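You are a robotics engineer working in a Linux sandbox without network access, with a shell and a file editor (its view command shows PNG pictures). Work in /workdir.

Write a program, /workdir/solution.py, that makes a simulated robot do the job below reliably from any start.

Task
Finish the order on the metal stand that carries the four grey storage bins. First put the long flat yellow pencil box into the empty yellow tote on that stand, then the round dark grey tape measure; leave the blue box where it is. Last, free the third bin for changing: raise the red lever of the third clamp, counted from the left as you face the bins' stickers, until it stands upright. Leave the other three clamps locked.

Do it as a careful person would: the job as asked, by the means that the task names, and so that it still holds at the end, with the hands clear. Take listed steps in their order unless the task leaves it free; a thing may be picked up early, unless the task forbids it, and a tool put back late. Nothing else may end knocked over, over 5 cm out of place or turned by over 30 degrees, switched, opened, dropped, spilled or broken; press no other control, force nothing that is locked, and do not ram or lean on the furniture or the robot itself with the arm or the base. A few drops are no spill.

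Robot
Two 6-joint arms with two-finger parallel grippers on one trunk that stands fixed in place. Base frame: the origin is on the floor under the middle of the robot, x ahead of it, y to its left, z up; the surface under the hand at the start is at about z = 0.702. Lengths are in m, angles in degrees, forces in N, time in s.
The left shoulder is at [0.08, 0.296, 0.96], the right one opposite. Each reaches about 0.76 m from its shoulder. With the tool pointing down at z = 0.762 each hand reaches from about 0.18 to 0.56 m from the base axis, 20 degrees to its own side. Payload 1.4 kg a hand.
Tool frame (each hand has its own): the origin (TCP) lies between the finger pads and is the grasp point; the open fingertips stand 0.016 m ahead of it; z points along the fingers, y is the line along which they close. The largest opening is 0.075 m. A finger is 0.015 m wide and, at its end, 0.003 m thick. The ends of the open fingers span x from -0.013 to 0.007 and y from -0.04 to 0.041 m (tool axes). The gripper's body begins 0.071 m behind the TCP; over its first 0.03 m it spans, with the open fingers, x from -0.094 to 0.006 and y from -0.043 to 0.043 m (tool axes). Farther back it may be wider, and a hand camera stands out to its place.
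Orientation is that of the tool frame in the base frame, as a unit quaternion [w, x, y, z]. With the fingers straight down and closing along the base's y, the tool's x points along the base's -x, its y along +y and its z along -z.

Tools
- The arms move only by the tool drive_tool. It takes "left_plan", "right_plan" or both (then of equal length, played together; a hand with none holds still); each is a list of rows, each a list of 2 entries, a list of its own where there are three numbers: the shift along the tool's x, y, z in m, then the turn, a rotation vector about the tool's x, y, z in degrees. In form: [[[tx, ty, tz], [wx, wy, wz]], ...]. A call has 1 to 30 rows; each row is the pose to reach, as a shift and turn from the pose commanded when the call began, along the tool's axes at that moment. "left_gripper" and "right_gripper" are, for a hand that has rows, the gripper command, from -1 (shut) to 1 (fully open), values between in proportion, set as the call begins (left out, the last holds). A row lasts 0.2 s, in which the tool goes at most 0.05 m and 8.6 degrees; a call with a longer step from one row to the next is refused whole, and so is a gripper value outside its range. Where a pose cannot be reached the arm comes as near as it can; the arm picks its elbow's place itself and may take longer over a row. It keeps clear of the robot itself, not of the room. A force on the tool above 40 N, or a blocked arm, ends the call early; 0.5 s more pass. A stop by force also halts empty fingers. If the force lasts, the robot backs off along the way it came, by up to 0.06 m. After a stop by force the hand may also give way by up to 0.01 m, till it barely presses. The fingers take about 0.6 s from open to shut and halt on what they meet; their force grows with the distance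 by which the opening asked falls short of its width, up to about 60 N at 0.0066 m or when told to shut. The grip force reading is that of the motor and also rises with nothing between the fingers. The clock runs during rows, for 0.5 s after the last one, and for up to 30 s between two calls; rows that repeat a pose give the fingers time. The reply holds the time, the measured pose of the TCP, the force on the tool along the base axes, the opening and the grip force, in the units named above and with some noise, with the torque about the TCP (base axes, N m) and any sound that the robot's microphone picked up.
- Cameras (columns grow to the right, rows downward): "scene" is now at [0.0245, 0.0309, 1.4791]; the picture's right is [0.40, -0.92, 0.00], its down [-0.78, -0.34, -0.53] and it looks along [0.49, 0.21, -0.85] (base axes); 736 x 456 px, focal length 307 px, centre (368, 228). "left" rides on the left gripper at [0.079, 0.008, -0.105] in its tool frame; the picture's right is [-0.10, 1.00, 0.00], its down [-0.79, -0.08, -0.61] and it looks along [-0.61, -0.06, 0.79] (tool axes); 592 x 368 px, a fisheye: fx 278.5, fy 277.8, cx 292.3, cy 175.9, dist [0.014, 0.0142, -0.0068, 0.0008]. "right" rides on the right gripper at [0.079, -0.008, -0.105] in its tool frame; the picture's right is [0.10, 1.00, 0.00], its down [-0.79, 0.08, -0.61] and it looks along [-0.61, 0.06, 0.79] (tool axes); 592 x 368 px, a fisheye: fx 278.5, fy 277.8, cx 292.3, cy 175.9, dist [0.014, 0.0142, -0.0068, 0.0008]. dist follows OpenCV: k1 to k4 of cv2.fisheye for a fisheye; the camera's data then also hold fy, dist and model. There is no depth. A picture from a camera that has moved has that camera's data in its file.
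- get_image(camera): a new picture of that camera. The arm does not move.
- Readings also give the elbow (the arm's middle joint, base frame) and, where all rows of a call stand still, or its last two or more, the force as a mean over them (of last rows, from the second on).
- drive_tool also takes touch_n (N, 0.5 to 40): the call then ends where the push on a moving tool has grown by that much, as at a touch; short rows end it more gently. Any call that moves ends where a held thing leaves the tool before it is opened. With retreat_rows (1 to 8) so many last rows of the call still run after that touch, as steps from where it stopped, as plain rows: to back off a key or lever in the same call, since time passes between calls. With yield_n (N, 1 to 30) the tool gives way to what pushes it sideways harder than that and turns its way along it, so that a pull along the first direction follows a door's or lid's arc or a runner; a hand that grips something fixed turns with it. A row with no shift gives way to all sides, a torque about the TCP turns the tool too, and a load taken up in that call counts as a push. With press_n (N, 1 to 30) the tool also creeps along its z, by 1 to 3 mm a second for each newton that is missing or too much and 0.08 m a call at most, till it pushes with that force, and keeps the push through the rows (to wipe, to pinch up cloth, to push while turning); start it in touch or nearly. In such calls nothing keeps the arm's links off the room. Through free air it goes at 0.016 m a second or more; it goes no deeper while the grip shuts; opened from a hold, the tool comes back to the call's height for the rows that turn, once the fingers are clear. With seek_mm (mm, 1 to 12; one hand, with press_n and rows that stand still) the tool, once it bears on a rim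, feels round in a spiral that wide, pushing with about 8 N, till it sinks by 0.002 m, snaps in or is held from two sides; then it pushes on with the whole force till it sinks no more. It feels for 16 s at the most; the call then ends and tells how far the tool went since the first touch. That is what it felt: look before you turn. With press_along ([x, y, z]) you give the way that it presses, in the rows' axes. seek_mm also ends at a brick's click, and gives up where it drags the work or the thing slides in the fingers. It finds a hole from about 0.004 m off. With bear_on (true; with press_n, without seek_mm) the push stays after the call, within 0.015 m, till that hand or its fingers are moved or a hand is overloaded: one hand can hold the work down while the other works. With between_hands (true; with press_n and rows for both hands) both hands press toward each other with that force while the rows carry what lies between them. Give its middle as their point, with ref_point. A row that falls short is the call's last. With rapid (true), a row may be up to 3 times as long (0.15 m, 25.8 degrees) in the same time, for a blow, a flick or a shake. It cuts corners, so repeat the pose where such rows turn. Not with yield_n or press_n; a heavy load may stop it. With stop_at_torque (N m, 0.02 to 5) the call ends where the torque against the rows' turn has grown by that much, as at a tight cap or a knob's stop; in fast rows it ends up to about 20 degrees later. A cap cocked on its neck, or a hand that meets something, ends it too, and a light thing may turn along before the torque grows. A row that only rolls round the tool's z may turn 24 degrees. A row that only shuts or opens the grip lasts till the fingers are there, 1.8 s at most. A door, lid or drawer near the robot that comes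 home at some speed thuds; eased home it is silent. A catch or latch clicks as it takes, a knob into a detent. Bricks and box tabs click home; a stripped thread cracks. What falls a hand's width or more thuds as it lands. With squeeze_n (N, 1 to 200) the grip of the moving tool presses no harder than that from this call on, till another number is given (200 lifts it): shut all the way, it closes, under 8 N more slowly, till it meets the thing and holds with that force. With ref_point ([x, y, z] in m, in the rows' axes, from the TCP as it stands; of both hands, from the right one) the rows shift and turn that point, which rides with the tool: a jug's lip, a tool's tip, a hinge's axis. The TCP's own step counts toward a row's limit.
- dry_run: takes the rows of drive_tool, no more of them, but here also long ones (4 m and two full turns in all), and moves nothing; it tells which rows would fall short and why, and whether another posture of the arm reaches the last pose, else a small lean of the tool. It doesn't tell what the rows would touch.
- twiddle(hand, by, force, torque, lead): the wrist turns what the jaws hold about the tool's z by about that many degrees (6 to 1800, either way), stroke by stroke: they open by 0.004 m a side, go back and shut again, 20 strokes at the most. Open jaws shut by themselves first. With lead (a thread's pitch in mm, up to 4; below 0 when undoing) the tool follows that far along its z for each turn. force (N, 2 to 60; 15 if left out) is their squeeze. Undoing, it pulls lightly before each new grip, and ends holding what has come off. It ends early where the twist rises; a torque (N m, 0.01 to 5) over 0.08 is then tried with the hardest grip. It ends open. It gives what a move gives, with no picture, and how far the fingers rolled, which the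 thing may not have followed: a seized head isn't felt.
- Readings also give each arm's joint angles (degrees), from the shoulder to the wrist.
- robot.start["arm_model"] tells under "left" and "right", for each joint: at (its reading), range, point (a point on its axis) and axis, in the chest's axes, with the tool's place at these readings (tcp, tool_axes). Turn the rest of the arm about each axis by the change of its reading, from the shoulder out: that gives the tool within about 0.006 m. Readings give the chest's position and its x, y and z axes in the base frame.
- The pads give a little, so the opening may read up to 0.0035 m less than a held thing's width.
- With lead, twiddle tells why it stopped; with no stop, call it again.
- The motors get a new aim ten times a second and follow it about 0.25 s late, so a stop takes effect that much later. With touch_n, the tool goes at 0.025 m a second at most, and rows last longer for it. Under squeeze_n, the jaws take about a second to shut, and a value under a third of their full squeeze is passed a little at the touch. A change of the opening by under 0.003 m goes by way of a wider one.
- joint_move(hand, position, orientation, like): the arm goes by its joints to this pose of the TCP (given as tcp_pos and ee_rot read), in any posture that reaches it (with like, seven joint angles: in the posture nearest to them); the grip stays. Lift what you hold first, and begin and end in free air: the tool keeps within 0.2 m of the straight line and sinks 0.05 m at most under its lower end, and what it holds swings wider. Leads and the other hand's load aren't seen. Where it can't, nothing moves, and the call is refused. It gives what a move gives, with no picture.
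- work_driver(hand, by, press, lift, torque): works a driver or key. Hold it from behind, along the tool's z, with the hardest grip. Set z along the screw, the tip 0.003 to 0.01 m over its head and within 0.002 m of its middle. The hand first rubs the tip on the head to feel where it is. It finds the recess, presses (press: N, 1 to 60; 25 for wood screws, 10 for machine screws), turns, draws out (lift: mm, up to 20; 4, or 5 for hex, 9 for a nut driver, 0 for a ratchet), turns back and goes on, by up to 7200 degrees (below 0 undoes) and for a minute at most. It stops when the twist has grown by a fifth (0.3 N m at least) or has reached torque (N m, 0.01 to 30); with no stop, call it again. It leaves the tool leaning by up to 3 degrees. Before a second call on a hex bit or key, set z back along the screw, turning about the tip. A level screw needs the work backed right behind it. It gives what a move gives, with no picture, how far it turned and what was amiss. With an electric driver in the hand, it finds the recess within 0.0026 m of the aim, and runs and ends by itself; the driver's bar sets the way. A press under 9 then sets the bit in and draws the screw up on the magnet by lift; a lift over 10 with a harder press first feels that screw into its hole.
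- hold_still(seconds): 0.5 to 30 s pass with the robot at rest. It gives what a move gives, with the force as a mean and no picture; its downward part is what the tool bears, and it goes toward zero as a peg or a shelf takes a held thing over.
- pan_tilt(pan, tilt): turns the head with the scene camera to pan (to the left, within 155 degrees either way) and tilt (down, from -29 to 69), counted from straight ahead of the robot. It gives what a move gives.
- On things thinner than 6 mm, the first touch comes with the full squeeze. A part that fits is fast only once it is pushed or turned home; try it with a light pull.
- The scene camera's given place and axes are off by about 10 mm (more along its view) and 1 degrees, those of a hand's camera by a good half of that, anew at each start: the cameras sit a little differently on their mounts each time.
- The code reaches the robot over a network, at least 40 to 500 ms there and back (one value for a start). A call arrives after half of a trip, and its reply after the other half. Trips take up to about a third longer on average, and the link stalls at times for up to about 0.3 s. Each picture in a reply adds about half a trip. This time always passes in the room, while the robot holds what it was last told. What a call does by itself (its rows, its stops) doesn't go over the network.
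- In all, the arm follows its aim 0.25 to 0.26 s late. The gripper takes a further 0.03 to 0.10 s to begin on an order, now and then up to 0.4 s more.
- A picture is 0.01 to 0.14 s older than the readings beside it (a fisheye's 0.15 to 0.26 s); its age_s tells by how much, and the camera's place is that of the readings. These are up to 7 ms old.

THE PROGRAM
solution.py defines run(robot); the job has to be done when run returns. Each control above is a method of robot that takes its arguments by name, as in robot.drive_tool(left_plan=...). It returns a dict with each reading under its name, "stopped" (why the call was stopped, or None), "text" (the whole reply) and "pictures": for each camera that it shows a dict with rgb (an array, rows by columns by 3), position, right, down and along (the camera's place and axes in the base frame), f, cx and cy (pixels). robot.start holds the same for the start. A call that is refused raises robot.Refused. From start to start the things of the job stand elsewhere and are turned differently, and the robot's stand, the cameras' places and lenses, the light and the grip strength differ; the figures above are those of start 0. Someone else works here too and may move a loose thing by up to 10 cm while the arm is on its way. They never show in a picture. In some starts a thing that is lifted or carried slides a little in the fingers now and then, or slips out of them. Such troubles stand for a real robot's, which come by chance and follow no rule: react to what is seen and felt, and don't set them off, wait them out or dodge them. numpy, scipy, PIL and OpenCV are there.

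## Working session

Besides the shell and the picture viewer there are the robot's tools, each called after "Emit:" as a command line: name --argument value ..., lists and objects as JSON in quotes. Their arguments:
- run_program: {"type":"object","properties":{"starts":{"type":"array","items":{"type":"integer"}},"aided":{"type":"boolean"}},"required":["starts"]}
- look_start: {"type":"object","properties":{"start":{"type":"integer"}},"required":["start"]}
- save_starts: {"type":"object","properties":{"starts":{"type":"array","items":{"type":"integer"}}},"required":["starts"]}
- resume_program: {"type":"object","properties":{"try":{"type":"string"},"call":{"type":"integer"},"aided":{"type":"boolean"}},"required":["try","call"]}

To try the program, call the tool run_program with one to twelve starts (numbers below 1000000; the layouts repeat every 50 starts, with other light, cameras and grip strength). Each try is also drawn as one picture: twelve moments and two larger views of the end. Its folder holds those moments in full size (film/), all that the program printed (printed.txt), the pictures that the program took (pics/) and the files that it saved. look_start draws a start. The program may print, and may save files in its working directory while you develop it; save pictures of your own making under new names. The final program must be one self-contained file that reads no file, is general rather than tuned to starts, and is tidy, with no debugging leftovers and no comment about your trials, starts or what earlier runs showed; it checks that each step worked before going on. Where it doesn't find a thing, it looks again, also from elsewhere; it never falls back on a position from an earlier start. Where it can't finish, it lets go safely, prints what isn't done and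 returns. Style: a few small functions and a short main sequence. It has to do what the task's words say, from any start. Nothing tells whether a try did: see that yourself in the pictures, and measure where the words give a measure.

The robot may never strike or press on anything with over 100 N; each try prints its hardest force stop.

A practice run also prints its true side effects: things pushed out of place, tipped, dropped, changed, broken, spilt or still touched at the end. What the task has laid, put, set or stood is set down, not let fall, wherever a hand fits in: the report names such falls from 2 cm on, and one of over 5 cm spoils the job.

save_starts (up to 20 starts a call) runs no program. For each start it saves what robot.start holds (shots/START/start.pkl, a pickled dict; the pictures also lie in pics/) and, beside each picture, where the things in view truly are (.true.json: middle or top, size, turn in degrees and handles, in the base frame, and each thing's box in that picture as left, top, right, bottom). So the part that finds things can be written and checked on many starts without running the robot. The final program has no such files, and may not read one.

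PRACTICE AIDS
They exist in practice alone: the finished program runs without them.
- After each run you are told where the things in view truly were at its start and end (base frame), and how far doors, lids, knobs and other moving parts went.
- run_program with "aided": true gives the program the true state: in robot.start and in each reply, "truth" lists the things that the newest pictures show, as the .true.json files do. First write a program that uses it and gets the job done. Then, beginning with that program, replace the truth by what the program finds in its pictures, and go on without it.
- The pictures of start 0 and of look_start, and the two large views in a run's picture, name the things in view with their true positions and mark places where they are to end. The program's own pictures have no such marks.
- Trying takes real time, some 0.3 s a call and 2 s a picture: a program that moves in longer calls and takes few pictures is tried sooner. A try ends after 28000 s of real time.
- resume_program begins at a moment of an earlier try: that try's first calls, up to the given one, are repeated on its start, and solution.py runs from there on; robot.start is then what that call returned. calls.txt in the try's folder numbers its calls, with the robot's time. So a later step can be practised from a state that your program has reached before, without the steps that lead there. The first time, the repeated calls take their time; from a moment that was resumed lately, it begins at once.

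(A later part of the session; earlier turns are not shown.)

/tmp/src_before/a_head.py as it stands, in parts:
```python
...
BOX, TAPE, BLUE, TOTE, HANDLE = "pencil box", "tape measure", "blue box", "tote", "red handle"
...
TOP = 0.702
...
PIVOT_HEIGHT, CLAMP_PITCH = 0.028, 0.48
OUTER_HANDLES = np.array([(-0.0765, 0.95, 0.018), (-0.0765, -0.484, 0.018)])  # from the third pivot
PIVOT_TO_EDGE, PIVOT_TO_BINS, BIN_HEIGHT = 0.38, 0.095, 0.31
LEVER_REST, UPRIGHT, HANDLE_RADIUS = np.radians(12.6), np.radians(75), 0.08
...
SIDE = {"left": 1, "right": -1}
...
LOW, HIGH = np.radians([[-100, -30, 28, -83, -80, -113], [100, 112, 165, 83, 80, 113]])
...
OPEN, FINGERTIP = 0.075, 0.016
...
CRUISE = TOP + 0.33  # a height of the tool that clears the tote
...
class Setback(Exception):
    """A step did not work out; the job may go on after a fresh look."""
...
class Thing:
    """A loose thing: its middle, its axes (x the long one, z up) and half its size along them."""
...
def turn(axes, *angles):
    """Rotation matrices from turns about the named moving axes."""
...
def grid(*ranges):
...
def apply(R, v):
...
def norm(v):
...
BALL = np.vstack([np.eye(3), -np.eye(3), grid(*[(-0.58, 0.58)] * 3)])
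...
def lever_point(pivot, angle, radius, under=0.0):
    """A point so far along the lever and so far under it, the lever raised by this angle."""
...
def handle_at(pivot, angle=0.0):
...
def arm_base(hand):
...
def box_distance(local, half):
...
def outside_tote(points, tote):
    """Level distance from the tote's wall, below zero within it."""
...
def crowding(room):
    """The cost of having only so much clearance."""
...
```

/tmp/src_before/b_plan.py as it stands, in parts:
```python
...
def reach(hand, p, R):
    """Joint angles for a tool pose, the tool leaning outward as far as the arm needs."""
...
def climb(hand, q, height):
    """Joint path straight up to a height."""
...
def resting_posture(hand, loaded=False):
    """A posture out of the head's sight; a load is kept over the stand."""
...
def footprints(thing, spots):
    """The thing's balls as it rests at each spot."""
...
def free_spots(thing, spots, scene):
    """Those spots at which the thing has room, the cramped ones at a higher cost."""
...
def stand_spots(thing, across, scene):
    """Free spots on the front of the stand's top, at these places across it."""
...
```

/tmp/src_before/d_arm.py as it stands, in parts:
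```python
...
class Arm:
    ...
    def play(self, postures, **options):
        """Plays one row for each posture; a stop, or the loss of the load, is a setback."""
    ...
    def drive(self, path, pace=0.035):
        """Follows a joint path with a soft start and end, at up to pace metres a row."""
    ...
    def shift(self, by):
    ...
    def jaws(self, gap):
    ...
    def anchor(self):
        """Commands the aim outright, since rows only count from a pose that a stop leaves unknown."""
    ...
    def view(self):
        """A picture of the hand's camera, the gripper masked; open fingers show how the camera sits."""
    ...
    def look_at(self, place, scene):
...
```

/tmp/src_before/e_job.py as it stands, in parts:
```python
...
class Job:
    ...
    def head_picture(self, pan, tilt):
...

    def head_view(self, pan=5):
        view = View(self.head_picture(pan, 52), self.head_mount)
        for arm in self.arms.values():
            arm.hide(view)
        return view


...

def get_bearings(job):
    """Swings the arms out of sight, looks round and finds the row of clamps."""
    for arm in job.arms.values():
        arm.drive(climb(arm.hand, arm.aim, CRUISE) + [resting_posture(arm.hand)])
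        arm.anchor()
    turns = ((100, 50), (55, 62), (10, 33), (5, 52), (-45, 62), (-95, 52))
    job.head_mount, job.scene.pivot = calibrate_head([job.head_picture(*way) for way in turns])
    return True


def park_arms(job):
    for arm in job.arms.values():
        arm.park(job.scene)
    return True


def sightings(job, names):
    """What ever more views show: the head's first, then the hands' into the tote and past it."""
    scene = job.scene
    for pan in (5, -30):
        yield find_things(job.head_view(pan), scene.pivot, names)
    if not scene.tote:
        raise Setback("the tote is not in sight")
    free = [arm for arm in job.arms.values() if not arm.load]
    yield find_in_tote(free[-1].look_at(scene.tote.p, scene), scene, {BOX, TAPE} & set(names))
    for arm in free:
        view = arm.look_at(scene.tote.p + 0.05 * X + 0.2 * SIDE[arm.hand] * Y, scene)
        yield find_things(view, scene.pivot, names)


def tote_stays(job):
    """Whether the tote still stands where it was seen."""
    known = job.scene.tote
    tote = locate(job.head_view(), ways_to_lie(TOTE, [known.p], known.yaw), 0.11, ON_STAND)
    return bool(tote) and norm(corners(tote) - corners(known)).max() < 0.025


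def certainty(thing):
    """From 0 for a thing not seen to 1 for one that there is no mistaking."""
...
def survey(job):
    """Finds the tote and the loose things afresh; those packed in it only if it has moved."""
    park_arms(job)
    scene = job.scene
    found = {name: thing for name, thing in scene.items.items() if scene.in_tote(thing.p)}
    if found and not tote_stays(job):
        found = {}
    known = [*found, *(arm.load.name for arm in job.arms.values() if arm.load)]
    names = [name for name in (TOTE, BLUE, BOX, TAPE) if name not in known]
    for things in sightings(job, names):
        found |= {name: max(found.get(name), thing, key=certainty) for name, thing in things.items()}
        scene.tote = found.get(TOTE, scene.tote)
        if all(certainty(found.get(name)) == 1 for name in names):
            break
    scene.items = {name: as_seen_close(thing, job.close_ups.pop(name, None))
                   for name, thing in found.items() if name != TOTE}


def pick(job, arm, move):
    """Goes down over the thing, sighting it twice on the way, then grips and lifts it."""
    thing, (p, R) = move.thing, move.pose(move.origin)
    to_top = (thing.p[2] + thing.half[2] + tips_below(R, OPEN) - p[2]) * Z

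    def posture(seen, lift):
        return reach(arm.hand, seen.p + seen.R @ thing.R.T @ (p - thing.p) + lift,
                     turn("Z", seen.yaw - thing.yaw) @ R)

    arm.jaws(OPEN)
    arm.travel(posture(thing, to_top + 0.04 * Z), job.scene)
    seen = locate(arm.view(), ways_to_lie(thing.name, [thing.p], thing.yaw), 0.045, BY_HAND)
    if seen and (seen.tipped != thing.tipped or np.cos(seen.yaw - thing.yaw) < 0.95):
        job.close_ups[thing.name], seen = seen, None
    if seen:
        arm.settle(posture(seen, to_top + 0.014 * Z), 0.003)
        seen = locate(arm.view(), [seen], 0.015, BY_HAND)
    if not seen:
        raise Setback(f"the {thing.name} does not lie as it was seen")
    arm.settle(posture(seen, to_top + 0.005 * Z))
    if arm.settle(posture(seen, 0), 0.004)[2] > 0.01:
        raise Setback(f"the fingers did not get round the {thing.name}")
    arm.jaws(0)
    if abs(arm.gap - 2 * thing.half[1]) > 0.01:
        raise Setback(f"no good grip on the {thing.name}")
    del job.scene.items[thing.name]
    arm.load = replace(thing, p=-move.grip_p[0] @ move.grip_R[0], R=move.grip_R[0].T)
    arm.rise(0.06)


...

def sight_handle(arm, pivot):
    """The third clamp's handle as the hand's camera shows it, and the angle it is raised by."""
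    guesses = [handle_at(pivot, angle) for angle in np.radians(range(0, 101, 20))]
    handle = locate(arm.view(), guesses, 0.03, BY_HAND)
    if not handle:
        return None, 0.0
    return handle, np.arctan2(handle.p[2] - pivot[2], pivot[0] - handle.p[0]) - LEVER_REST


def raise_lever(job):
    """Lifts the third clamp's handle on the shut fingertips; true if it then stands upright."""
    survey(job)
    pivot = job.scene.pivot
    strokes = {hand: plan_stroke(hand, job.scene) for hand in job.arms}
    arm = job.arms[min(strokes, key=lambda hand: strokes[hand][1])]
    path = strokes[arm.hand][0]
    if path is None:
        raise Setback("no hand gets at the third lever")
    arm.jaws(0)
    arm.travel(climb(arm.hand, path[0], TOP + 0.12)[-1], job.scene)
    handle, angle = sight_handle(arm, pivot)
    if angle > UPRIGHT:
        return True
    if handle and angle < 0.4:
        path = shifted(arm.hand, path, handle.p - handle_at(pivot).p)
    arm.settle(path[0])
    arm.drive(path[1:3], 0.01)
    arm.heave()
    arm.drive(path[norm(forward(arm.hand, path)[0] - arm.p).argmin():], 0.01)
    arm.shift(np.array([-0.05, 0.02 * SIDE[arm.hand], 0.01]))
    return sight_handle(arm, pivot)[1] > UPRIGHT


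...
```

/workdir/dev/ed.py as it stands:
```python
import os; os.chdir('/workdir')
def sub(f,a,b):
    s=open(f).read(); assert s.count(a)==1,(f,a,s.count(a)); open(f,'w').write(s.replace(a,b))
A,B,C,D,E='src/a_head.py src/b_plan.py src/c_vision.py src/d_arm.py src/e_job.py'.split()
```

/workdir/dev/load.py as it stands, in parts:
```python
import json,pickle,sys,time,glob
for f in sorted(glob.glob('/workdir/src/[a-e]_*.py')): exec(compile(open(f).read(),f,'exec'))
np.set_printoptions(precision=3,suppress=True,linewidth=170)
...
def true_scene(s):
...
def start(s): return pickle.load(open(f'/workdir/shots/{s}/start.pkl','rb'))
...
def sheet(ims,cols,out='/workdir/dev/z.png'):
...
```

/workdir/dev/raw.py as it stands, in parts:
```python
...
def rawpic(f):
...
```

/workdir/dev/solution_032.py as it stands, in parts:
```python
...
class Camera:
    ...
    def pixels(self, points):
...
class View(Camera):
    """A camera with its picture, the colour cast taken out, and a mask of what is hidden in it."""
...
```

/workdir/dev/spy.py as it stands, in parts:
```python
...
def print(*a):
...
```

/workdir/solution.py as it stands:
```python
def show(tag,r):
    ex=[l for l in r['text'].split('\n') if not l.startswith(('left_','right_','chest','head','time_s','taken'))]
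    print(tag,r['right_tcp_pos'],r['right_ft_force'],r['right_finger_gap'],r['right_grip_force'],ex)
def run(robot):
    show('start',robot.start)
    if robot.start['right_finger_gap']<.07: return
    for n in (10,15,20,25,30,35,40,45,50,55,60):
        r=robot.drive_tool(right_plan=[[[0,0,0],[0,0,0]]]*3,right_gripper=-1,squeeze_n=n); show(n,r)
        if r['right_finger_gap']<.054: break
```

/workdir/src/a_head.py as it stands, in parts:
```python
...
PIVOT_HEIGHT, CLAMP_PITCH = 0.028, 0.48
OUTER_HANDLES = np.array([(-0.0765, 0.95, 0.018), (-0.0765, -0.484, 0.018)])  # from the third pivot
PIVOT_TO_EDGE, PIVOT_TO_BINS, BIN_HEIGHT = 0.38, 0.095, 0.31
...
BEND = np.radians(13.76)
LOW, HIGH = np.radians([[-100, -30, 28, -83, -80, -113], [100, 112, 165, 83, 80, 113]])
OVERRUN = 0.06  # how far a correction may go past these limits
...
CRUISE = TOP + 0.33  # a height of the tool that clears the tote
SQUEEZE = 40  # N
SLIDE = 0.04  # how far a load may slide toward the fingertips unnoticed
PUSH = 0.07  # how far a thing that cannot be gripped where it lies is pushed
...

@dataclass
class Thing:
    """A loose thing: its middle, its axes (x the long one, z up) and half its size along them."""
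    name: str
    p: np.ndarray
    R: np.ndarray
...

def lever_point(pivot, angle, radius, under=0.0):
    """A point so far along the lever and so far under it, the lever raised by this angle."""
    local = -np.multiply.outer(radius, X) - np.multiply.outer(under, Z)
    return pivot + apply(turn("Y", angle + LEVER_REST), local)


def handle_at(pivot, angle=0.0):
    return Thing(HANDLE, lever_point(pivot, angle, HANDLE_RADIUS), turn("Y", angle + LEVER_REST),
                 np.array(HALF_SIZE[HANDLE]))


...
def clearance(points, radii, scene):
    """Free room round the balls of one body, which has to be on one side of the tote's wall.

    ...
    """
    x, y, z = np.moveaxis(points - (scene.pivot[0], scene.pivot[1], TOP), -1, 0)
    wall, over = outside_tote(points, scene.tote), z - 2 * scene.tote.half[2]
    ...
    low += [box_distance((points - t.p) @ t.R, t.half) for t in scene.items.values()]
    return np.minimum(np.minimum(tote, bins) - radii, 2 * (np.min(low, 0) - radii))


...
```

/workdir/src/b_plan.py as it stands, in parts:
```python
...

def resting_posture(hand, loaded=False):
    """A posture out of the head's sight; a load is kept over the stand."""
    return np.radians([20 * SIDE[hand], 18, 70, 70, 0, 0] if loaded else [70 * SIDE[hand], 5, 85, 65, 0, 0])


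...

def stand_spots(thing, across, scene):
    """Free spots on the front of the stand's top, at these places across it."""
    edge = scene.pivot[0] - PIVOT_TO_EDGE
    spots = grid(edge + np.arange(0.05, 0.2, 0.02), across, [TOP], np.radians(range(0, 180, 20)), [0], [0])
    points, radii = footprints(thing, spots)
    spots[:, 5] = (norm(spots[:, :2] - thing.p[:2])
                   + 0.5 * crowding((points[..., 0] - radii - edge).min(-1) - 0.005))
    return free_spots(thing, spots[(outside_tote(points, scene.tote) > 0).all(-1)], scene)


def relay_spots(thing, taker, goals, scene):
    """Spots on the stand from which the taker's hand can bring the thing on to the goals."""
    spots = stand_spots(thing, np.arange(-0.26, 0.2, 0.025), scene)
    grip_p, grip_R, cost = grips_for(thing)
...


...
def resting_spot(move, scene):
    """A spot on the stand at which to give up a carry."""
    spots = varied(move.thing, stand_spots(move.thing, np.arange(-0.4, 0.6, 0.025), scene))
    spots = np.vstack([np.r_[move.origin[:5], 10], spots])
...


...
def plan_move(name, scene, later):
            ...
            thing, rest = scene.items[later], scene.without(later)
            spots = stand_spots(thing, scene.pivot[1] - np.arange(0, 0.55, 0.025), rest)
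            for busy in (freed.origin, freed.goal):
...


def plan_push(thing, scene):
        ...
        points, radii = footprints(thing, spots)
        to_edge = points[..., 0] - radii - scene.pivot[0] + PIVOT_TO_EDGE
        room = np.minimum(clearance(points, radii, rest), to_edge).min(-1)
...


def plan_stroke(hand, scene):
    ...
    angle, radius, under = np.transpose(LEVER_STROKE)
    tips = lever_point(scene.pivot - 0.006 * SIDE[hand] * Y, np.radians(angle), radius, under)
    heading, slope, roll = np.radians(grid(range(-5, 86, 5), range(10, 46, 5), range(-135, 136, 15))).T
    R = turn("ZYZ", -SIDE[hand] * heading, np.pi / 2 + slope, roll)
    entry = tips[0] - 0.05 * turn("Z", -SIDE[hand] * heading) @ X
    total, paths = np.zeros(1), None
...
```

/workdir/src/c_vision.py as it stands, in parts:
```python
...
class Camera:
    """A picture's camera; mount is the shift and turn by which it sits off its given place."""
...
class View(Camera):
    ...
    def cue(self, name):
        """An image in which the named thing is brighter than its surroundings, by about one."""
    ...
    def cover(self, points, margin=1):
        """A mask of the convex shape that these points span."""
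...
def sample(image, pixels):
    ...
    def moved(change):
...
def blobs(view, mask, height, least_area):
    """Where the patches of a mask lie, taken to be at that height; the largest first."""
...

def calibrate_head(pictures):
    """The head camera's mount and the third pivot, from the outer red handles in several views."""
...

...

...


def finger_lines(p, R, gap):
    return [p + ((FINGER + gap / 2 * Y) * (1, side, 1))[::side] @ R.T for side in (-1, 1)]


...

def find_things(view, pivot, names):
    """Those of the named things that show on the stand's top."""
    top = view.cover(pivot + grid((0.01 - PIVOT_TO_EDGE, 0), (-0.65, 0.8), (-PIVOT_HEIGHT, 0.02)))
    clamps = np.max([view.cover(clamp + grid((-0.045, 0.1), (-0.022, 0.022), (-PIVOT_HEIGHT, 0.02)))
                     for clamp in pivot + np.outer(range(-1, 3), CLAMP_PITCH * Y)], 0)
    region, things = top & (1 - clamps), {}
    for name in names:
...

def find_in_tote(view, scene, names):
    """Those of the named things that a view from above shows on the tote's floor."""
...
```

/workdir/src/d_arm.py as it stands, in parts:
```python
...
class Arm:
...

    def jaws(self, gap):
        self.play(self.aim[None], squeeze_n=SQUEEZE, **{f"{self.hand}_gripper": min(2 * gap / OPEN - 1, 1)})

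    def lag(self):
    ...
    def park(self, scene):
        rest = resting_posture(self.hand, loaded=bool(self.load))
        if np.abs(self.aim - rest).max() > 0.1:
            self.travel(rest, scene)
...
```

```bash
cd /workdir; cp dev/solution_032.py solution.py; cat > /tmp/e.py <<'EOF'
exec(open('/workdir/dev/raw.py').read())
from collections import Counter
c=Counter()
for s in range(50):
    T={t['name']:t for k in ['scene','left','right'] for t in json.load(open(f'/workdir/shots/{s}/pics/000_{k}.true.json'))['things']}
    S=true_scene(s); b=T.get('stationery box')
    c[(tuple(S.pivot[:2].round(3).tolist()) if S.pivot is not None else None,b and b['yaw'])]+=1
print(c)
st=start(44); print({k:v for k,v in st.items() if k not in('pictures','arm_model','text')})
print(st['arm_model']['right'])
print([t for t in json.load(open(f'/workdir/shots/44/pics/000_scene.true.json'))['things'] if 'lever' in t['name']])
ims=[]
for n in ('010','014','016','018'):
    p=rawpic(f'/workdir/runs/032_start44/pics/{n}_scene.png'); v=View(p); im=bgr(v,.6); print(n,p['position'])
    for z,col in((.893,(0,255,0)),):
        for x in np.arange(-.2,.31,.1):
            for y in np.arange(-.5,.51,.1): cv2.circle(im,tuple(np.clip(v.pixels(np.array([x,y,z])),-999,999).round().astype(int)),2 if abs(x)>.01 and abs(y)>.01 else 3,col,-1)
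    ims.append(im)
sheet(ims,2)
EOF
python /tmp/e.py
```

```text
Counter({((0.7, -0.072), -90.0): 9, ((0.75, -0.072), -90.0): 8, ((0.65, -0.072), -90.0): 7, ((0.7, -0.022), -90.0): 6, ((0.75, -0.022), -90.0): 6, ((0.7, -0.122), -90.0): 6, ((0.75, -0.122), -90.0): 4, ((0.65, -0.122), -90.0): 2, ((0.65, -0.022), -90.0): 1, ((0.479, -0.511), -135.0): 1})
{'stopped': None, 'time_s': 0.0, 'left_tcp_pos': [0.3962, 0.3012, 0.8877], 'left_ee_rot': [-0.001, 0.001, 1.0, -0.003], 'left_ft_force': [-0.7, -0.1, -0.3], 'left_moment': [0.01, -0.02, 0.02], 'left_finger_gap': 0.075, 'left_grip_force': 0.1, 'left_joint angles': [-0.3, 26.5, 0.0, 93.0, 60.6, 89.7, -0.3], 'left_elbow': [0.1994, 0.3013, 1.1964], 'right_tcp_pos': [0.303, -0.3005, 0.8842], 'right_ee_rot': [-0.006, -0.003, 1.0, -0.003], 'right_ft_force': [-0.3, 0.2, -1.3], 'right_moment': [-0.05, -0.01, 0.01], 'right_finger_gap': 0.0756, 'right_grip_force': 0.1, 'right_joint angles': [0.2, 8.1, 0.0, 118.4, 54.2, 90.4, -0.2], 'right_elbow': [0.1155, -0.2989, 1.2213], 'chest position': [0.0001, 0.0, 0.9599], 'chest axes': [[1.0, 0.0, 0.0], [0.0, 1.0, 0.0], [0.0, 0.0, 1.0]], 'head pan, tilt': [-26.1, 52.7]}
{'at': [0.21, 8.1, 0.0, 118.36, 54.19, 90.38, -0.23], 'range': [[-148.0, 173.0], [-88.0, 118.0], [0.0, 0.0], [2.0, 175.0], [-88.0, 88.0], [2.0, 178.0], [-118.0, 118.0]], 'point': [[0.06, -0.3, -0.0409], [0.08, -0.2999, 0.0], [0.08, -0.2999, 0.0], [0.1172, -0.2998, 0.2614], [0.3499, -0.2989, 0.164], [0.3886, -0.2988, 0.0896], [0.3487, -0.2992, 0.0547]], 'axis': [[0.0, 0.0, 1.0], [-0.0036, 1.0, 0.0], [0.0, 0.0, 0.0], [-0.0036, 1.0, 0.0], [-0.0036, 1.0, 0.0], [-0.9999, -0.0036, 0.0114], [-0.0114, -0.0066, -0.9999]], 'slides': [False, False, False, False, False, False, False], 'tcp': [0.3032, -0.3004, -0.0758], 'tool_axes': [[-0.9999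, -0.0076, 0.0114], [-0.0077, 1.0, -0.0065], [-0.0114, -0.0066, -0.9999]]}
[{'name': 'third clamp lever', 'centre': [0.436, -0.468, 0.743], 'handles': [[0.419, -0.451, 0.749]], 'moves': 'turns', 'axis': [0.71, 0.71, 0.0], 'pivot': [0.479, -0.511, 0.73], 'now': -0.0, 'shut_open': [0.0, 100.0], 'box': [433, 219, 444, 231]}]
010 [-0.005  0.059  1.474]
014 [0.038 0.007 1.488]
016 [ 0.005 -0.051  1.474]
018 [-0.053 -0.084  1.488]
```

View /workdir/dev/z.png

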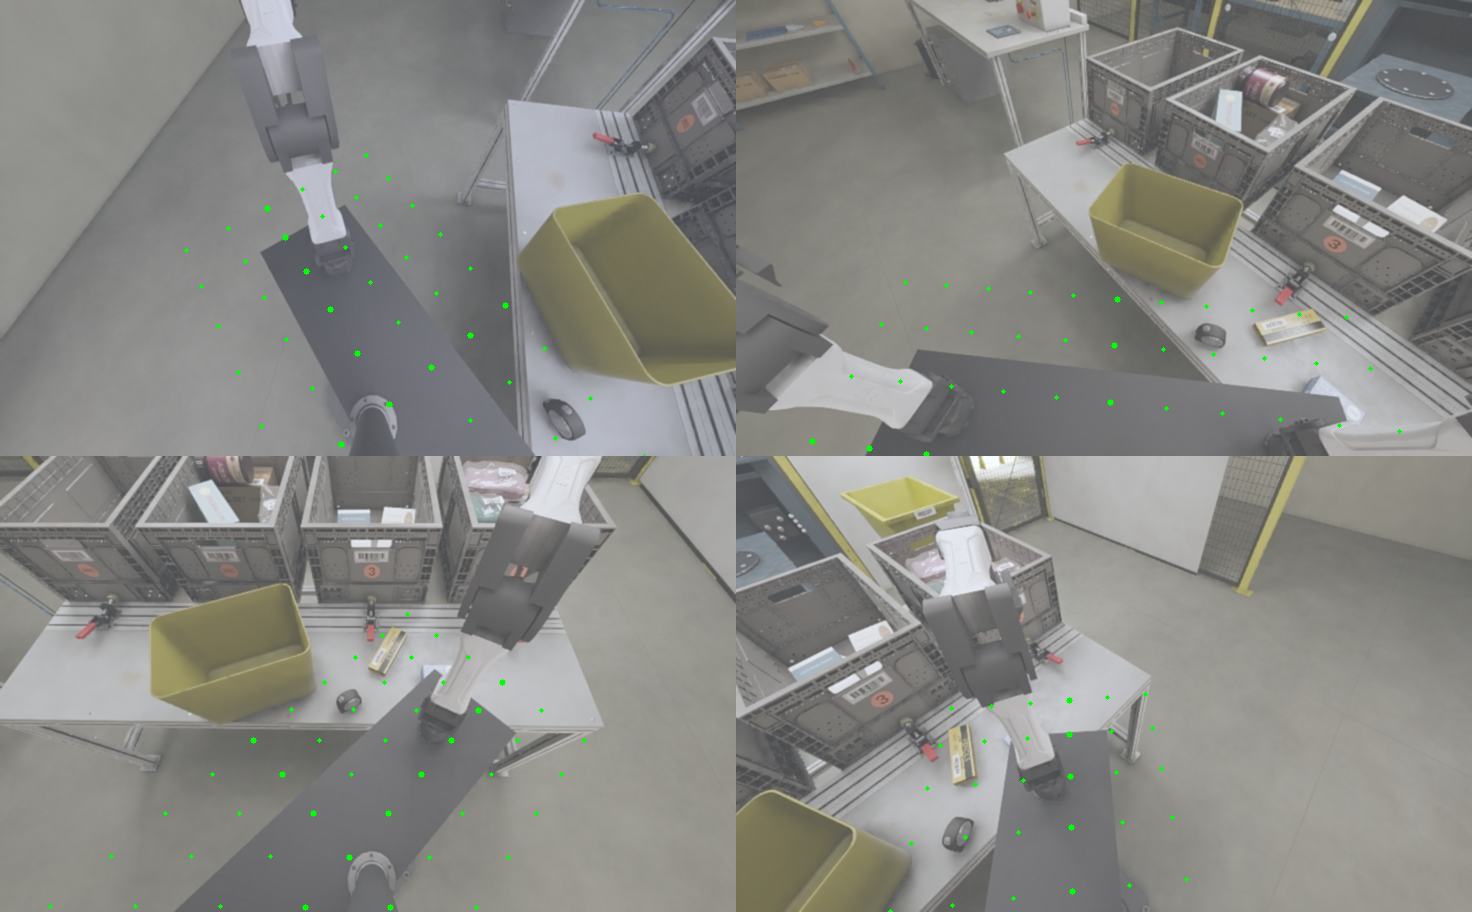

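```bash
cd /workdir; cat > /tmp/e.py <<'EOF'
exec(open('/workdir/dev/raw.py').read())
from multiprocessing import Pool
def one(d):
    fs=sorted(glob.glob(d+'/pics/*_scene.png'))[1:7]; s=int(d.split('start')[1]); out=[]
    for f in fs:
        picture=rawpic(f); view=View(picture); del picture['rgb']
        for place in blobs(view, view.cue(HANDLE) > 0.9, TOP + PIVOT_HEIGHT + OUTER_HANDLES[0, 2], 6e-4):
            ends = view.pixels(place + grid((-0.05, 0.05), (-0.025, 0.025), [0]))
            if not sample(view.hidden, ends).any(): out.append((picture,view.pixels(place),place))
    return s,out
ds={}
for d in sorted(glob.glob('/workdir/runs/0[123]*_start*')):
    fs=sorted(glob.glob(d+'/pics/*_scene.png'))
    if len(fs)>7 and fs[1].endswith('008_scene.png') and fs[6].endswith('018_scene.png'): ds[d.split('start')[1]]=d
with Pool(2) as p: R=dict(p.map(one,list(ds.values())))
pickle.dump(R,open('/tmp/blobs.pkl','wb')); print(len(R),sorted(R))
im=np.full((900,900,3),255,np.uint8)
for s,out in R.items():
    S=true_scene(s%50); A=turn('Z',np.radians(-45 if s%50==44 else 0))
    for _,_,p in out:
        l=(p-S.pivot)@A; cv2.circle(im,(int(450-l[1]*200),int(600-l[0]*200)),2,(0,0,255) if s%50==44 else (0,0,0),-1)
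cv2.imwrite('/workdir/dev/z.png',im)
EOF
python /tmp/e.py
```

```text
67 [0, 1, 5, 9, 10, 11, 15, 17, 18, 20, 21, 22, 23, 24, 25, 26, 27, 28, 29, 30, 31, 32, 33, 34, 35, 36, 37, 38, 39, 40, 41, 42, 43, 44, 45, 46, 47, 48, 49, 52, 57, 60, 62, 69, 80, 81, 83, 84, 86, 88, 89, 102, 103, 104, 105, 106, 110, 111, 113, 119, 121, 124, 127, 131, 134, 135, 138]
```

View /workdir/dev/z.png

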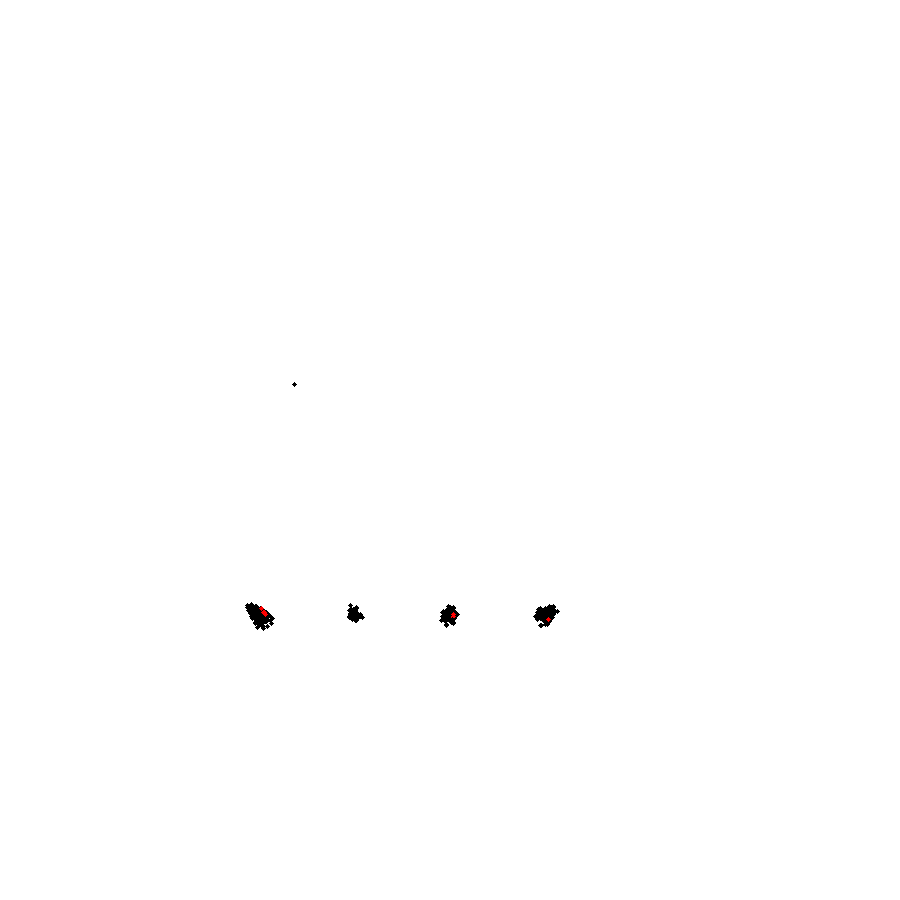

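```bash
cd /workdir; cat > /tmp/e.py <<'EOF'
exec(open('/workdir/dev/raw.py').read())
R=pickle.load(open('/tmp/blobs.pkl','rb'))
H=np.array([(-0.0765, y, 0.018) for y in (.95,.476,0,-.484)])
for name,use,sy in(('fixed',(0,3),.01),('free',(0,3),10),('free all',(0,1,2,3),10)):
    E=[]
    for s,out in R.items():
        S=true_scene(s%50); y0=np.radians(-45 if s%50==44 else 0); A=turn('Z',y0)
        marks=[(pic,px,H[i]) for pic,px,p in out for i in use if norm(S.pivot+A@H[i]-p)<.13]
        def misses(x):
            off=[Camera(pic,x[:6]).pixels(S.pivot+np.r_[x[6:8],0]+turn('Z',y0+x[8])@h)-px for pic,px,h in marks]
            return np.r_[np.ravel(off),.2*x/(.01,.01,.02,.02,.02,.02,1,1,sy)]
        x=least_squares(misses,np.zeros(9),loss='soft_l1',f_scale=.4,x_scale=.01).x
        E.append([x[6]*1000,x[7]*1000,np.degrees(x[8]),len(marks),np.abs(misses(x)[:-9]).mean()])
        if s==44: print('  44',np.array(E[-1]))
    E=np.array(E); print(name,'mean',E.mean(0),'sd',E.std(0),'max',np.abs(E).max(0))
EOF
python /tmp/e.py
```

```text
  44 [2.879 1.951 0.086 5.    0.012]
fixed mean [-0.392  1.098 -0.018  7.821  0.081] sd [1.075 1.05  0.04  0.486 0.074] max [2.879 3.25  0.111 8.    0.494]
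  44 [3.055 2.044 0.1   5.    0.01 ]
free mean [-0.39   1.096 -0.018  7.821  0.081] sd [1.083 1.055 0.042 0.486 0.074] max [3.055 3.263 0.114 8.    0.494]
  44 [2.787 0.697 0.159 8.    0.104]
free all mean [-0.081  0.408  0.015 12.731  0.213] sd [1.121 1.651 0.101 2.155 0.092] max [ 2.787  6.601  0.467 17.     0.509]
```

```bash
cd /workdir; rm -rf /tmp/src_before; cp -r src /tmp/src_before; python - <<'EOF'
exec(open('/workdir/dev/ed.py').read())
# ---- head
sub(A,'''LOW, HIGH = np.radians([[-100, -30, 28, -83, -80, -113], [100, 112, 165, 83, 80, 113]])''',
'''LOW, HIGH = np.radians([[-140, -30, 28, -83, -80, -113], [140, 112, 165, 83, 80, 113]])''')
sub(A,'''SQUEEZE = 40  # N
''','''REACH = 0.74  # over the stand's top, from an arm's base
PLATE, PLATE_HALF = np.array([(0.045, 0, 0.88), (0.11, 0.415, 0.015)])  # which carries the arms
SQUEEZE = {BOX: 20, TAPE: 30}  # N; the box is of card
''')
sub(A,'''OUTER_HANDLES = np.array([(-0.0765, 0.95, 0.018), (-0.0765, -0.484, 0.018)])  # from the third pivot''',
'''OUTER_HANDLES = np.array([(-0.0765, 0.95, 0.018), (-0.0765, -0.484, 0.018)])  # in the stand's frame''')
sub(A,'''@dataclass
class Scene:
    """What is known of the stand: the third lever's pivot, the tote and the small things."""
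    pivot: np.ndarray = None
''','''class Stand:
    """The stand's frame: its origin is the third lever's pivot, its x points to the bins."""

    def __init__(self, x, y, yaw):
        self.p, self.yaw, self.R = np.array([x, y, TOP + PIVOT_HEIGHT]), yaw, turn("Z", yaw)

    def at(self, local):
        return self.p + local @ self.R.T

    def local(self, points):
        return (points - self.p) @ self.R

    def from_edge(self, points):
        return self.local(points)[..., 0] + PIVOT_TO_EDGE

    def side_of(self, hand):
        """1 if that arm stands to the left of the third lever, else -1."""
        return 1 if self.local(arm_base(hand))[1] > 0 else -1


@dataclass
class Scene:
    """What is known of the stand, the tote and the small things."""
    stand: Stand = None
''')
sub(A,'''def lever_point(pivot, angle, radius, under=0.0):''','''def lever_point(stand, angle, radius, under=0.0):''')
sub(A,'''    return pivot + apply(turn("Y", angle + LEVER_REST), local)''','''    return stand.at(apply(turn("Y", angle + LEVER_REST), local))''')
sub(A,'''def handle_at(pivot, angle=0.0):
    return Thing(HANDLE, lever_point(pivot, angle, HANDLE_RADIUS), turn("Y", angle + LEVER_REST),
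''','''def handle_at(stand, angle=0.0):
    return Thing(HANDLE, lever_point(stand, angle, HANDLE_RADIUS), turn("ZY", stand.yaw, angle + LEVER_REST),
''')
sub(A,'''np.moveaxis(points - (scene.pivot[0], scene.pivot[1], TOP), -1, 0)''','''np.moveaxis(scene.stand.local(points) + PIVOT_HEIGHT * Z, -1, 0)''')
sub(A,'''    return np.minimum(np.minimum(tote, bins) - radii, 2 * (np.min(low, 0) - radii))''',
'''    high = [tote, bins, box_distance(points - PLATE, PLATE_HALF)]
    return np.minimum(np.min(high, 0) - radii, 2 * (np.min(low, 0) - radii))''')
# ---- plan
sub(B,'''def resting_posture(hand, loaded=False):
    """A posture out of the head's sight; a load is kept over the stand."""
    return np.radians([20 * SIDE[hand], 18, 70, 70, 0, 0] if loaded else [70 * SIDE[hand], 5, 85, 65, 0, 0])
''','''def resting_posture(hand, aside):
    """A posture out of the head's sight of a stand that lies so many degrees toward this arm's side."""
    return np.radians([(70 + np.clip(aside, 0, 65)) * SIDE[hand], 5, 85, 65, 0, 0])


def waiting_posture(hand, stand):
    """A posture to one side that keeps a load over the stand."""
    across = stand.local(arm_base(hand))[1] + 0.15 * SIDE[hand]
    p = stand.at(np.array([0.14 - PIVOT_TO_EDGE, across, CRUISE - stand.p[2]]))
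    return reach(hand, p, turn("ZY", stand.yaw, np.radians(160)))
''')
sub(B,'''def stand_spots(thing, across, scene):
    """Free spots on the front of the stand's top, at these places across it."""
    edge = scene.pivot[0] - PIVOT_TO_EDGE
    spots = grid(edge + np.arange(0.05, 0.2, 0.02), across, [TOP], np.radians(range(0, 180, 20)), [0], [0])
    points, radii = footprints(thing, spots)
    spots[:, 5] = (norm(spots[:, :2] - thing.p[:2])
                   + 0.5 * crowding((points[..., 0] - radii - edge).min(-1) - 0.005))
    return free_spots(thing, spots[(outside_tote(points, scene.tote) > 0).all(-1)], scene)
''','''def stand_spots(thing, hands, scene):
    """Free spots on the front of the stand's top, in the head's sight and in these hands' reach."""
    spots = grid(np.arange(0.05, 0.2, 0.02) - PIVOT_TO_EDGE, np.arange(-0.5, 0.7, 0.025), [-PIVOT_HEIGHT],
                 scene.stand.yaw + np.radians(range(0, 180, 20)), [0], [0])
    spots[:, :3] = scene.stand.at(spots[:, :3])
    for hand in hands:
        spots = spots[norm(spots[:, :2] - arm_base(hand)[:2]) < REACH]
    points, radii = footprints(thing, spots)
    spots[:, 5] = (norm(spots[:, :2] - thing.p[:2])
                   + 0.5 * crowding((scene.stand.from_edge(points) - radii).min(-1) - 0.005))
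    in_sight = box_distance((points - PLATE)[..., :2], 1.4 * PLATE_HALF[:2]) > 0.03
    return free_spots(thing, spots[(in_sight & (outside_tote(points, scene.tote) > 0)).all(-1)], scene)
''')
sub(B,'''stand_spots(thing, np.arange(-0.26, 0.2, 0.025), scene)''','''stand_spots(thing, SIDE, scene)''')
sub(B,'''stand_spots(move.thing, np.arange(-0.4, 0.6, 0.025), scene)''','''stand_spots(move.thing, [move.hand], scene)''')
sub(B,'''stand_spots(thing, scene.pivot[1] - np.arange(0, 0.55, 0.025), rest)''','''stand_spots(thing, ["right"], rest)''')
sub(B,'''to_edge = points[..., 0] - radii - scene.pivot[0] + PIVOT_TO_EDGE''','''to_edge = scene.stand.from_edge(points) - radii''')
sub(B,'''    tips = lever_point(scene.pivot - 0.006 * SIDE[hand] * Y, np.radians(angle), radius, under)
''','''    stand, side = scene.stand, scene.stand.side_of(hand)
    tips = lever_point(stand, np.radians(angle), radius, under) - 0.006 * side * stand.R @ Y
''')
sub(B,'''turn("ZYZ", -SIDE[hand] * heading, np.pi / 2 + slope, roll)''','''turn("ZYZ", stand.yaw - side * heading, np.pi / 2 + slope, roll)''')
sub(B,'''turn("Z", -SIDE[hand] * heading) @ X''','''turn("Z", stand.yaw - side * heading) @ X''')
# ---- vision
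s=open(C).read() if C.startswith('/') else open('/workdir/src/'+C).read()
old=s[s.index('def calibrate_head'):s.index('def finger_lines')]
sub(C,old,'''def red_handles(pictures):
    """The red handles that show whole in these pictures, each as picture, pixel and rough place."""
    for picture in pictures:
        view = View(picture)
        for place in blobs(view, view.cue(HANDLE) > 0.9, TOP + PIVOT_HEIGHT + OUTER_HANDLES[0, 2], 6e-4):
            rim = view.pixels(place + BALL * (0.045, 0.045, 0))
            if norm(place[:2]) < 1.7 and not sample(view.hidden, rim).any():
                yield picture, view.pixels(place), place


def stand_between(first, last):
    """The x, y and yaw of a stand whose outer handles lie at these places."""
    yaw = np.arctan2(last[0] - first[0], first[1] - last[1])
    return np.r_[((first + last) / 2 - turn("Z", yaw) @ OUTER_HANDLES.mean(0))[:2], yaw]


def calibrate_head(pictures):
    """The head camera's mount and the stand, or no stand if an outer handle shows too seldom."""
    seen, span = list(red_handles(pictures)), norm(OUTER_HANDLES[0] - OUTER_HANDLES[1])
    guesses = [stand_between(first, last) for (_, _, first), (_, _, last) in product(seen, seen)
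               if abs(norm(first - last) - span) < 0.12 and np.cross(last, first)[2] > 0]
    rough = np.median(guesses or [np.zeros(3)], 0)
    marks = [[(picture, pixel, handle) for picture, pixel, place in seen
              if norm(Stand(*rough).at(handle) - place) < 0.13] for handle in OUTER_HANDLES]
    if not guesses or min(map(len, marks)) < 3:
        return np.zeros(6), None

    def misses(x):
        off = [Camera(picture, x[:6]).pixels(Stand(*x[6:]).at(handle)) - pixel
               for picture, pixel, handle in marks[0] + marks[1]]
        return np.r_[np.ravel(off), 0.2 * x[:6] / (0.01, 0.01, 0.02, 0.02, 0.02, 0.02)]

    best = least_squares(misses, np.r_[np.zeros(6), rough], loss="soft_l1", f_scale=0.4, x_scale=0.01).x
    return best[:6], Stand(*best[6:])


''')
sub(C,'''def find_things(view, pivot, names):''','''def find_things(view, stand, names):''')
sub(C,'''    top = view.cover(pivot + grid((0.01 - PIVOT_TO_EDGE, 0), (-0.65, 0.8), (-PIVOT_HEIGHT, 0.02)))
    clamps = np.max([view.cover(clamp + grid((-0.045, 0.1), (-0.022, 0.022), (-PIVOT_HEIGHT, 0.02)))
                     for clamp in pivot + np.outer(range(-1, 3), CLAMP_PITCH * Y)], 0)
''','''    top = view.cover(stand.at(grid((0.01 - PIVOT_TO_EDGE, 0), (-0.65, 0.8), (-PIVOT_HEIGHT, 0.02))))
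    clamp = grid((-0.045, 0.1), (-0.022, 0.022), (-PIVOT_HEIGHT, 0.02))
    clamps = np.max([view.cover(stand.at(clamp + number * CLAMP_PITCH * Y)) for number in range(-1, 3)], 0)
''')
# ---- arm
sub(D,'''    def jaws(self, gap):
        self.play(self.aim[None], squeeze_n=SQUEEZE, **{f"{self.hand}_gripper": min(2 * gap / OPEN - 1, 1)})
''','''    def jaws(self, gap, squeeze=40):
        self.play(self.aim[None], squeeze_n=squeeze, **{f"{self.hand}_gripper": min(2 * gap / OPEN - 1, 1)})
''')
sub(D,'''        rest = resting_posture(self.hand, loaded=bool(self.load))
''','''        aside = np.degrees(scene.stand.yaw) * SIDE[self.hand]
        rest = waiting_posture(self.hand, scene.stand) if self.load else resting_posture(self.hand, aside)
''')
# ---- job
sub(E,'''    def head_view(self, pan=5):
        view = View(self.head_picture(pan, 52), self.head_mount)
''','''    def head_view(self, pan=5):
        """A view with the robot masked, the head turned by pan degrees from facing the stand."""
        view = View(self.head_picture(pan + np.degrees(self.scene.stand.yaw).item(), 52), self.head_mount)
        view.hidden |= view.cover(PLATE + PLATE_HALF * grid((-1, 1), (-1, 1), (-1, 1)), 3)
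''')
s=open(E).read() if E.startswith('/') else open('/workdir/src/'+E).read()
old=s[s.index('def get_bearings'):s.index('def park_arms')]
sub(E,old,'''def get_bearings(job):
    """Looks round for the row of clamps, with the arms ever further aside until it shows well."""
    pictures, turns = [], ((100, 50), (55, 62), (10, 33), (5, 52), (-45, 62), (-95, 52))
    for aside, offset in ((0, 0), (45, -22), (65, 22)):
        for arm in job.arms.values():
            arm.drive(climb(arm.hand, arm.aim, CRUISE) + [resting_posture(arm.hand, aside)])
            arm.anchor()
        pictures += [job.head_picture(pan + offset, tilt) for pan, tilt in turns]
        job.head_mount, job.scene.stand = calibrate_head(pictures)
        if job.scene.stand:
            return True
    raise Setback("the row of clamps is not in sight")


''')
old=s[s.index('def sightings'):s.index('def tote_stays')]
sub(E,old,'''def sightings(job, names):
    """What ever more views show: the head's, then the hands' into the tote, past it and by the plate."""
    scene, stand = job.scene, job.scene.stand
    for pan in (5, -30):
        yield find_things(job.head_view(pan), stand, names)
    if not scene.tote:
        raise Setback("the tote is not in sight")
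    free = sorted((arm for arm in job.arms.values() if not arm.load),
                  key=lambda arm: norm(arm_base(arm.hand) - scene.tote.p))
    yield find_in_tote(free[0].look_at(scene.tote.p, scene), scene, {BOX, TAPE} & set(names))
    for arm in free:
        past_tote = scene.tote.p + stand.R @ (0.05, 0.2 * SIDE[arm.hand], 0)
        by_plate = stand.at(stand.local(arm_base(arm.hand)) * Y - 0.5 * PIVOT_TO_EDGE * X)
        for place in (past_tote, by_plate):
            yield find_things(arm.look_at(place, scene), stand, names)


''')
sub(E,'''    """Finds the tote and the loose things afresh; those packed in it only if it has moved."""
''','''    """Finds the tote and the loose things afresh.

    Packed things are looked for only if the tote has moved. The blue box, once seen, is not
    searched for: it counts as still there unless it shows elsewhere.
    """
''')
sub(E,'''    for things in sightings(job, names):
''','''    blue = {name: thing for name, thing in scene.items.items() if name == BLUE}
    for things in sightings(job, names):
''')
sub(E,'''certainty(found.get(name)) == 1 for name in names''','''certainty((blue | found).get(name)) == 1 for name in names''')
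sub(E,'''for name, thing in found.items() if name != TOTE}''','''for name, thing in (blue | found).items() if name != TOTE}''')
sub(E,'''    arm.jaws(0)
    if abs(arm.gap''','''    arm.jaws(0, SQUEEZE[thing.name])
    if abs(arm.gap''')
sub(E,'''def sight_handle(arm, pivot):''','''def sight_handle(arm, stand):''')
sub(E,'''handle_at(pivot, angle) for''','''handle_at(stand, angle) for''')
sub(E,'''    return handle, np.arctan2(handle.p[2] - pivot[2], pivot[0] - handle.p[0]) - LEVER_REST
''','''    x, _, z = stand.local(handle.p)
    return handle, np.arctan2(z, -x) - LEVER_REST
''')
sub(E,'''    pivot = job.scene.pivot
''','''    stand = job.scene.stand
''')
sub(E,'''sight_handle(arm, pivot)
''','''sight_handle(arm, stand)
''')
sub(E,'''handle_at(pivot).p''','''handle_at(stand).p''')
sub(E,'''    arm.shift(np.array([-0.05, 0.02 * SIDE[arm.hand], 0.01]))
    return sight_handle(arm, pivot)[1] > UPRIGHT''','''    arm.shift(stand.R @ (-0.05, 0.02 * stand.side_of(arm.hand), 0.01))
    return sight_handle(arm, stand)[1] > UPRIGHT''')
EOF
grep -n "pivot" src/*.py; cat dev/stress.py; cat dev/moved.py
```

```text
src/a_head.py:80:    """The stand's frame: its origin is the third lever's pivot, its x points to the bins."""
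src/c_vision.py:195:    """The head camera's mount and the third pivot, from the outer red handles in several views."""
src/c_vision.py:208:    marks = [(picture, pixel, handle) for picture, pixel, pivots in seen
src/c_vision.py:209:             for handle, pivot in zip(OUTER_HANDLES, pivots) if norm(pivot - rough) < 0.13]
src/c_vision.py:262:def find_things(view, pivot, names):
src/c_vision.py:264:    top = view.cover(pivot + grid((0.01 - PIVOT_TO_EDGE, 0), (-0.65, 0.8), (-PIVOT_HEIGHT, 0.02)))
src/c_vision.py:266:                     for clamp in pivot + np.outer(range(-1, 3), CLAMP_PITCH * Y)], 0)
src/e_job.py:44:    job.head_mount, job.scene.pivot = calibrate_head([job.head_picture(*way) for way in turns])
src/e_job.py:58:        yield find_things(job.head_view(pan), scene.pivot, names)
src/e_job.py:65:        yield find_things(view, scene.pivot, names)
src/e_job.py:218:def sight_handle(arm, pivot):
src/e_job.py:220:    guesses = [handle_at(pivot, angle) for angle in np.radians(range(0, 101, 20))]
src/e_job.py:224:    return handle, np.arctan2(handle.p[2] - pivot[2], pivot[0] - handle.p[0]) - LEVER_REST
src/e_job.py:230:    pivot = job.scene.pivot
src/e_job.py:238:    handle, angle = sight_handle(arm, pivot)
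src/e_job.py:242:        path = shifted(arm.hand, path, handle.p - handle_at(pivot).p)
src/e_job.py:248:    return sight_handle(arm, pivot)[1] > UPRIGHT
import os; os.environ['OMP_NUM_THREADS']='1'; os.environ['OPENBLAS_NUM_THREADS']='1'
exec(open('/workdir/dev/load.py').read())
from multiprocessing import Pool
def make(k):
    rng=np.random.default_rng(k); sc=true_scene(k%30)
    if sc.pivot is None or len(sc.items)<3: return None
    if k>=30:
        n=[BOX,TAPE,TAPE,TOTE][rng.integers(4 if len(sys.argv)>3 else 3)]
        for _ in range(200):
            t=sc.tote if n==TOTE else sc.items[n]; a=rng.uniform(0,6.3); half=t.half
            if n==TAPE and rng.random()<.4: half=half[[0,2,1]]
            t=Thing(n,np.r_[t.p[:2]+rng.uniform(.03,.1)*np.array([np.cos(a),np.sin(a)]),TOP+half[2]],turn('Z',t.yaw+rng.normal()*(.1 if n==TOTE else .7)),half)
            if n==TOTE:
                s2=replace(sc,tote=t); c=corners(t)
                if c[:,0].max()<sc.pivot[0]+.05 and t.p[0]>sc.pivot[0]-.25 and all((outside_tote(corners(i),t)>.01).all() for i in [*sc.items.values(),handle_at(sc.pivot),handle_at(sc.pivot+.476*Y)]): return s2
                continue
            b=thing_balls(t)
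            if clearance(b[:,:3],b[:,3],sc.without(n)).min()>.02 and not sc.in_tote(t.p) and b[:,0].min()>sc.pivot[0]-PIVOT_TO_EDGE+.02: sc.items[n]=t; break
    return sc
def sim(k):
    sc=make(k); log=[]; worst=[1,'']
    if not sc: return k,'skip',[],worst
    def go(h,a,b,balls,tag):
        path=route(h,a,b,balls,sc); r=travel_room(h,path,balls,sc).min()
        if r<worst[0]: worst[:]=round(r,3),tag
        return b
    try:
        for name,later in((BOX,TAPE),(TAPE,None)):
            while not sc.in_tote(sc.items[name].p):
                if len(log)>7: raise Setback('loop')
                m=plan_move(name,sc,later); h=m.hand; t=m.thing; log.append('%s%s%s%.0f'%(t.name[0],'*'*int(t.tipped),h[0],m.cost))
                p,R=m.pose(m.origin); top=(t.p[2]+t.half[2]+tips_below(R,OPEN)-p[2])*Z
                go(h,resting_posture(h),reach(h,p+top+.04*Z,R),hand_balls(OPEN),'app')
                a=Arm.__new__(Arm); a.gap=2*t.half[1]; a.load=replace(sc.items.pop(t.name),p=-m.grip_p[0]@m.grip_R[0],R=m.grip_R[0].T)
                q=reach(h,p+.06*Z,R); p,R=m.pose(m.goal)
                for z in [CRUISE,p[2]+.06][not sc.in_tote(m.goal):]: q=go(h,q,reach(h,np.r_[p[:2],z],R),a.balls(),'carry%.1f'%z+t.name[0])
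                sc.items[t.name]=replace(t,p=m.goal[:3]+t.half[2]*Z,R=turn('Z',m.goal[3]))
                go(h,reach(h,p+.07*Z,R),resting_posture(h),hand_balls(release_gap(t)),'back')
        st={h:plan_stroke(h,sc) for h in SIDE}; h=min(st,key=lambda h:st[h][1]); log.append('L%s%.0f'%(h[0],st[h][1]))
        if st[h][0] is None: raise Setback('lever')
        go(h,resting_posture(h),climb(h,st[h][0][0],TOP+.12)[-1],hand_balls(0),'lev')
        go(h,shifted(h,st[h][0][-1],np.array([-.05,.02*SIDE[h],.01])),resting_posture(h),hand_balls(0),'levback')
        return k,'ok',log,worst
    except Setback as e: return k,str(e),log,worst
if __name__=='__main__':
    R=Pool(2).map(sim,range(int(sys.argv[1]),int(sys.argv[2])),1)
    print(sum(r[1]=='ok' for r in R),'ok of',sum(r[1]!='skip' for r in R))
    for k,res,log,w in R:
        if res not in('ok','skip') or w[0]<.006 or any(l[0]!='L' and float(l.lstrip('pt*lr'))>16 for l in log): print(k,res,*log,*w)

_plan2=plan_move
FAKED=set()
def plan_move(name,scene,later):
    if name not in FAKED:
        FAKED.add(name); t=scene.items[name]; rng=np.random.default_rng(int(abs(t.p[0])*1e5))
        for _ in range(30):
            a=rng.uniform(0,6.28); d=rng.uniform(.03,.1)*np.array([np.cos(a),np.sin(a),0]); u=replace(t,p=t.p+d)
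            b=thing_balls(u)
            if clearance(b[:,:3],b[:,3],scene.without(name)).min()>.02 and not scene.in_tote(u.p):
                scene.items[name]=u; print('FAKE',name,d); break
    return _plan2(name,scene,later)Traceback (most recent call last):
  File "<stdin>", line 99, in <module>
FileNotFoundError: [Errno 2] No such file or directory: '/workdir/src/src/c_vision.py'
```

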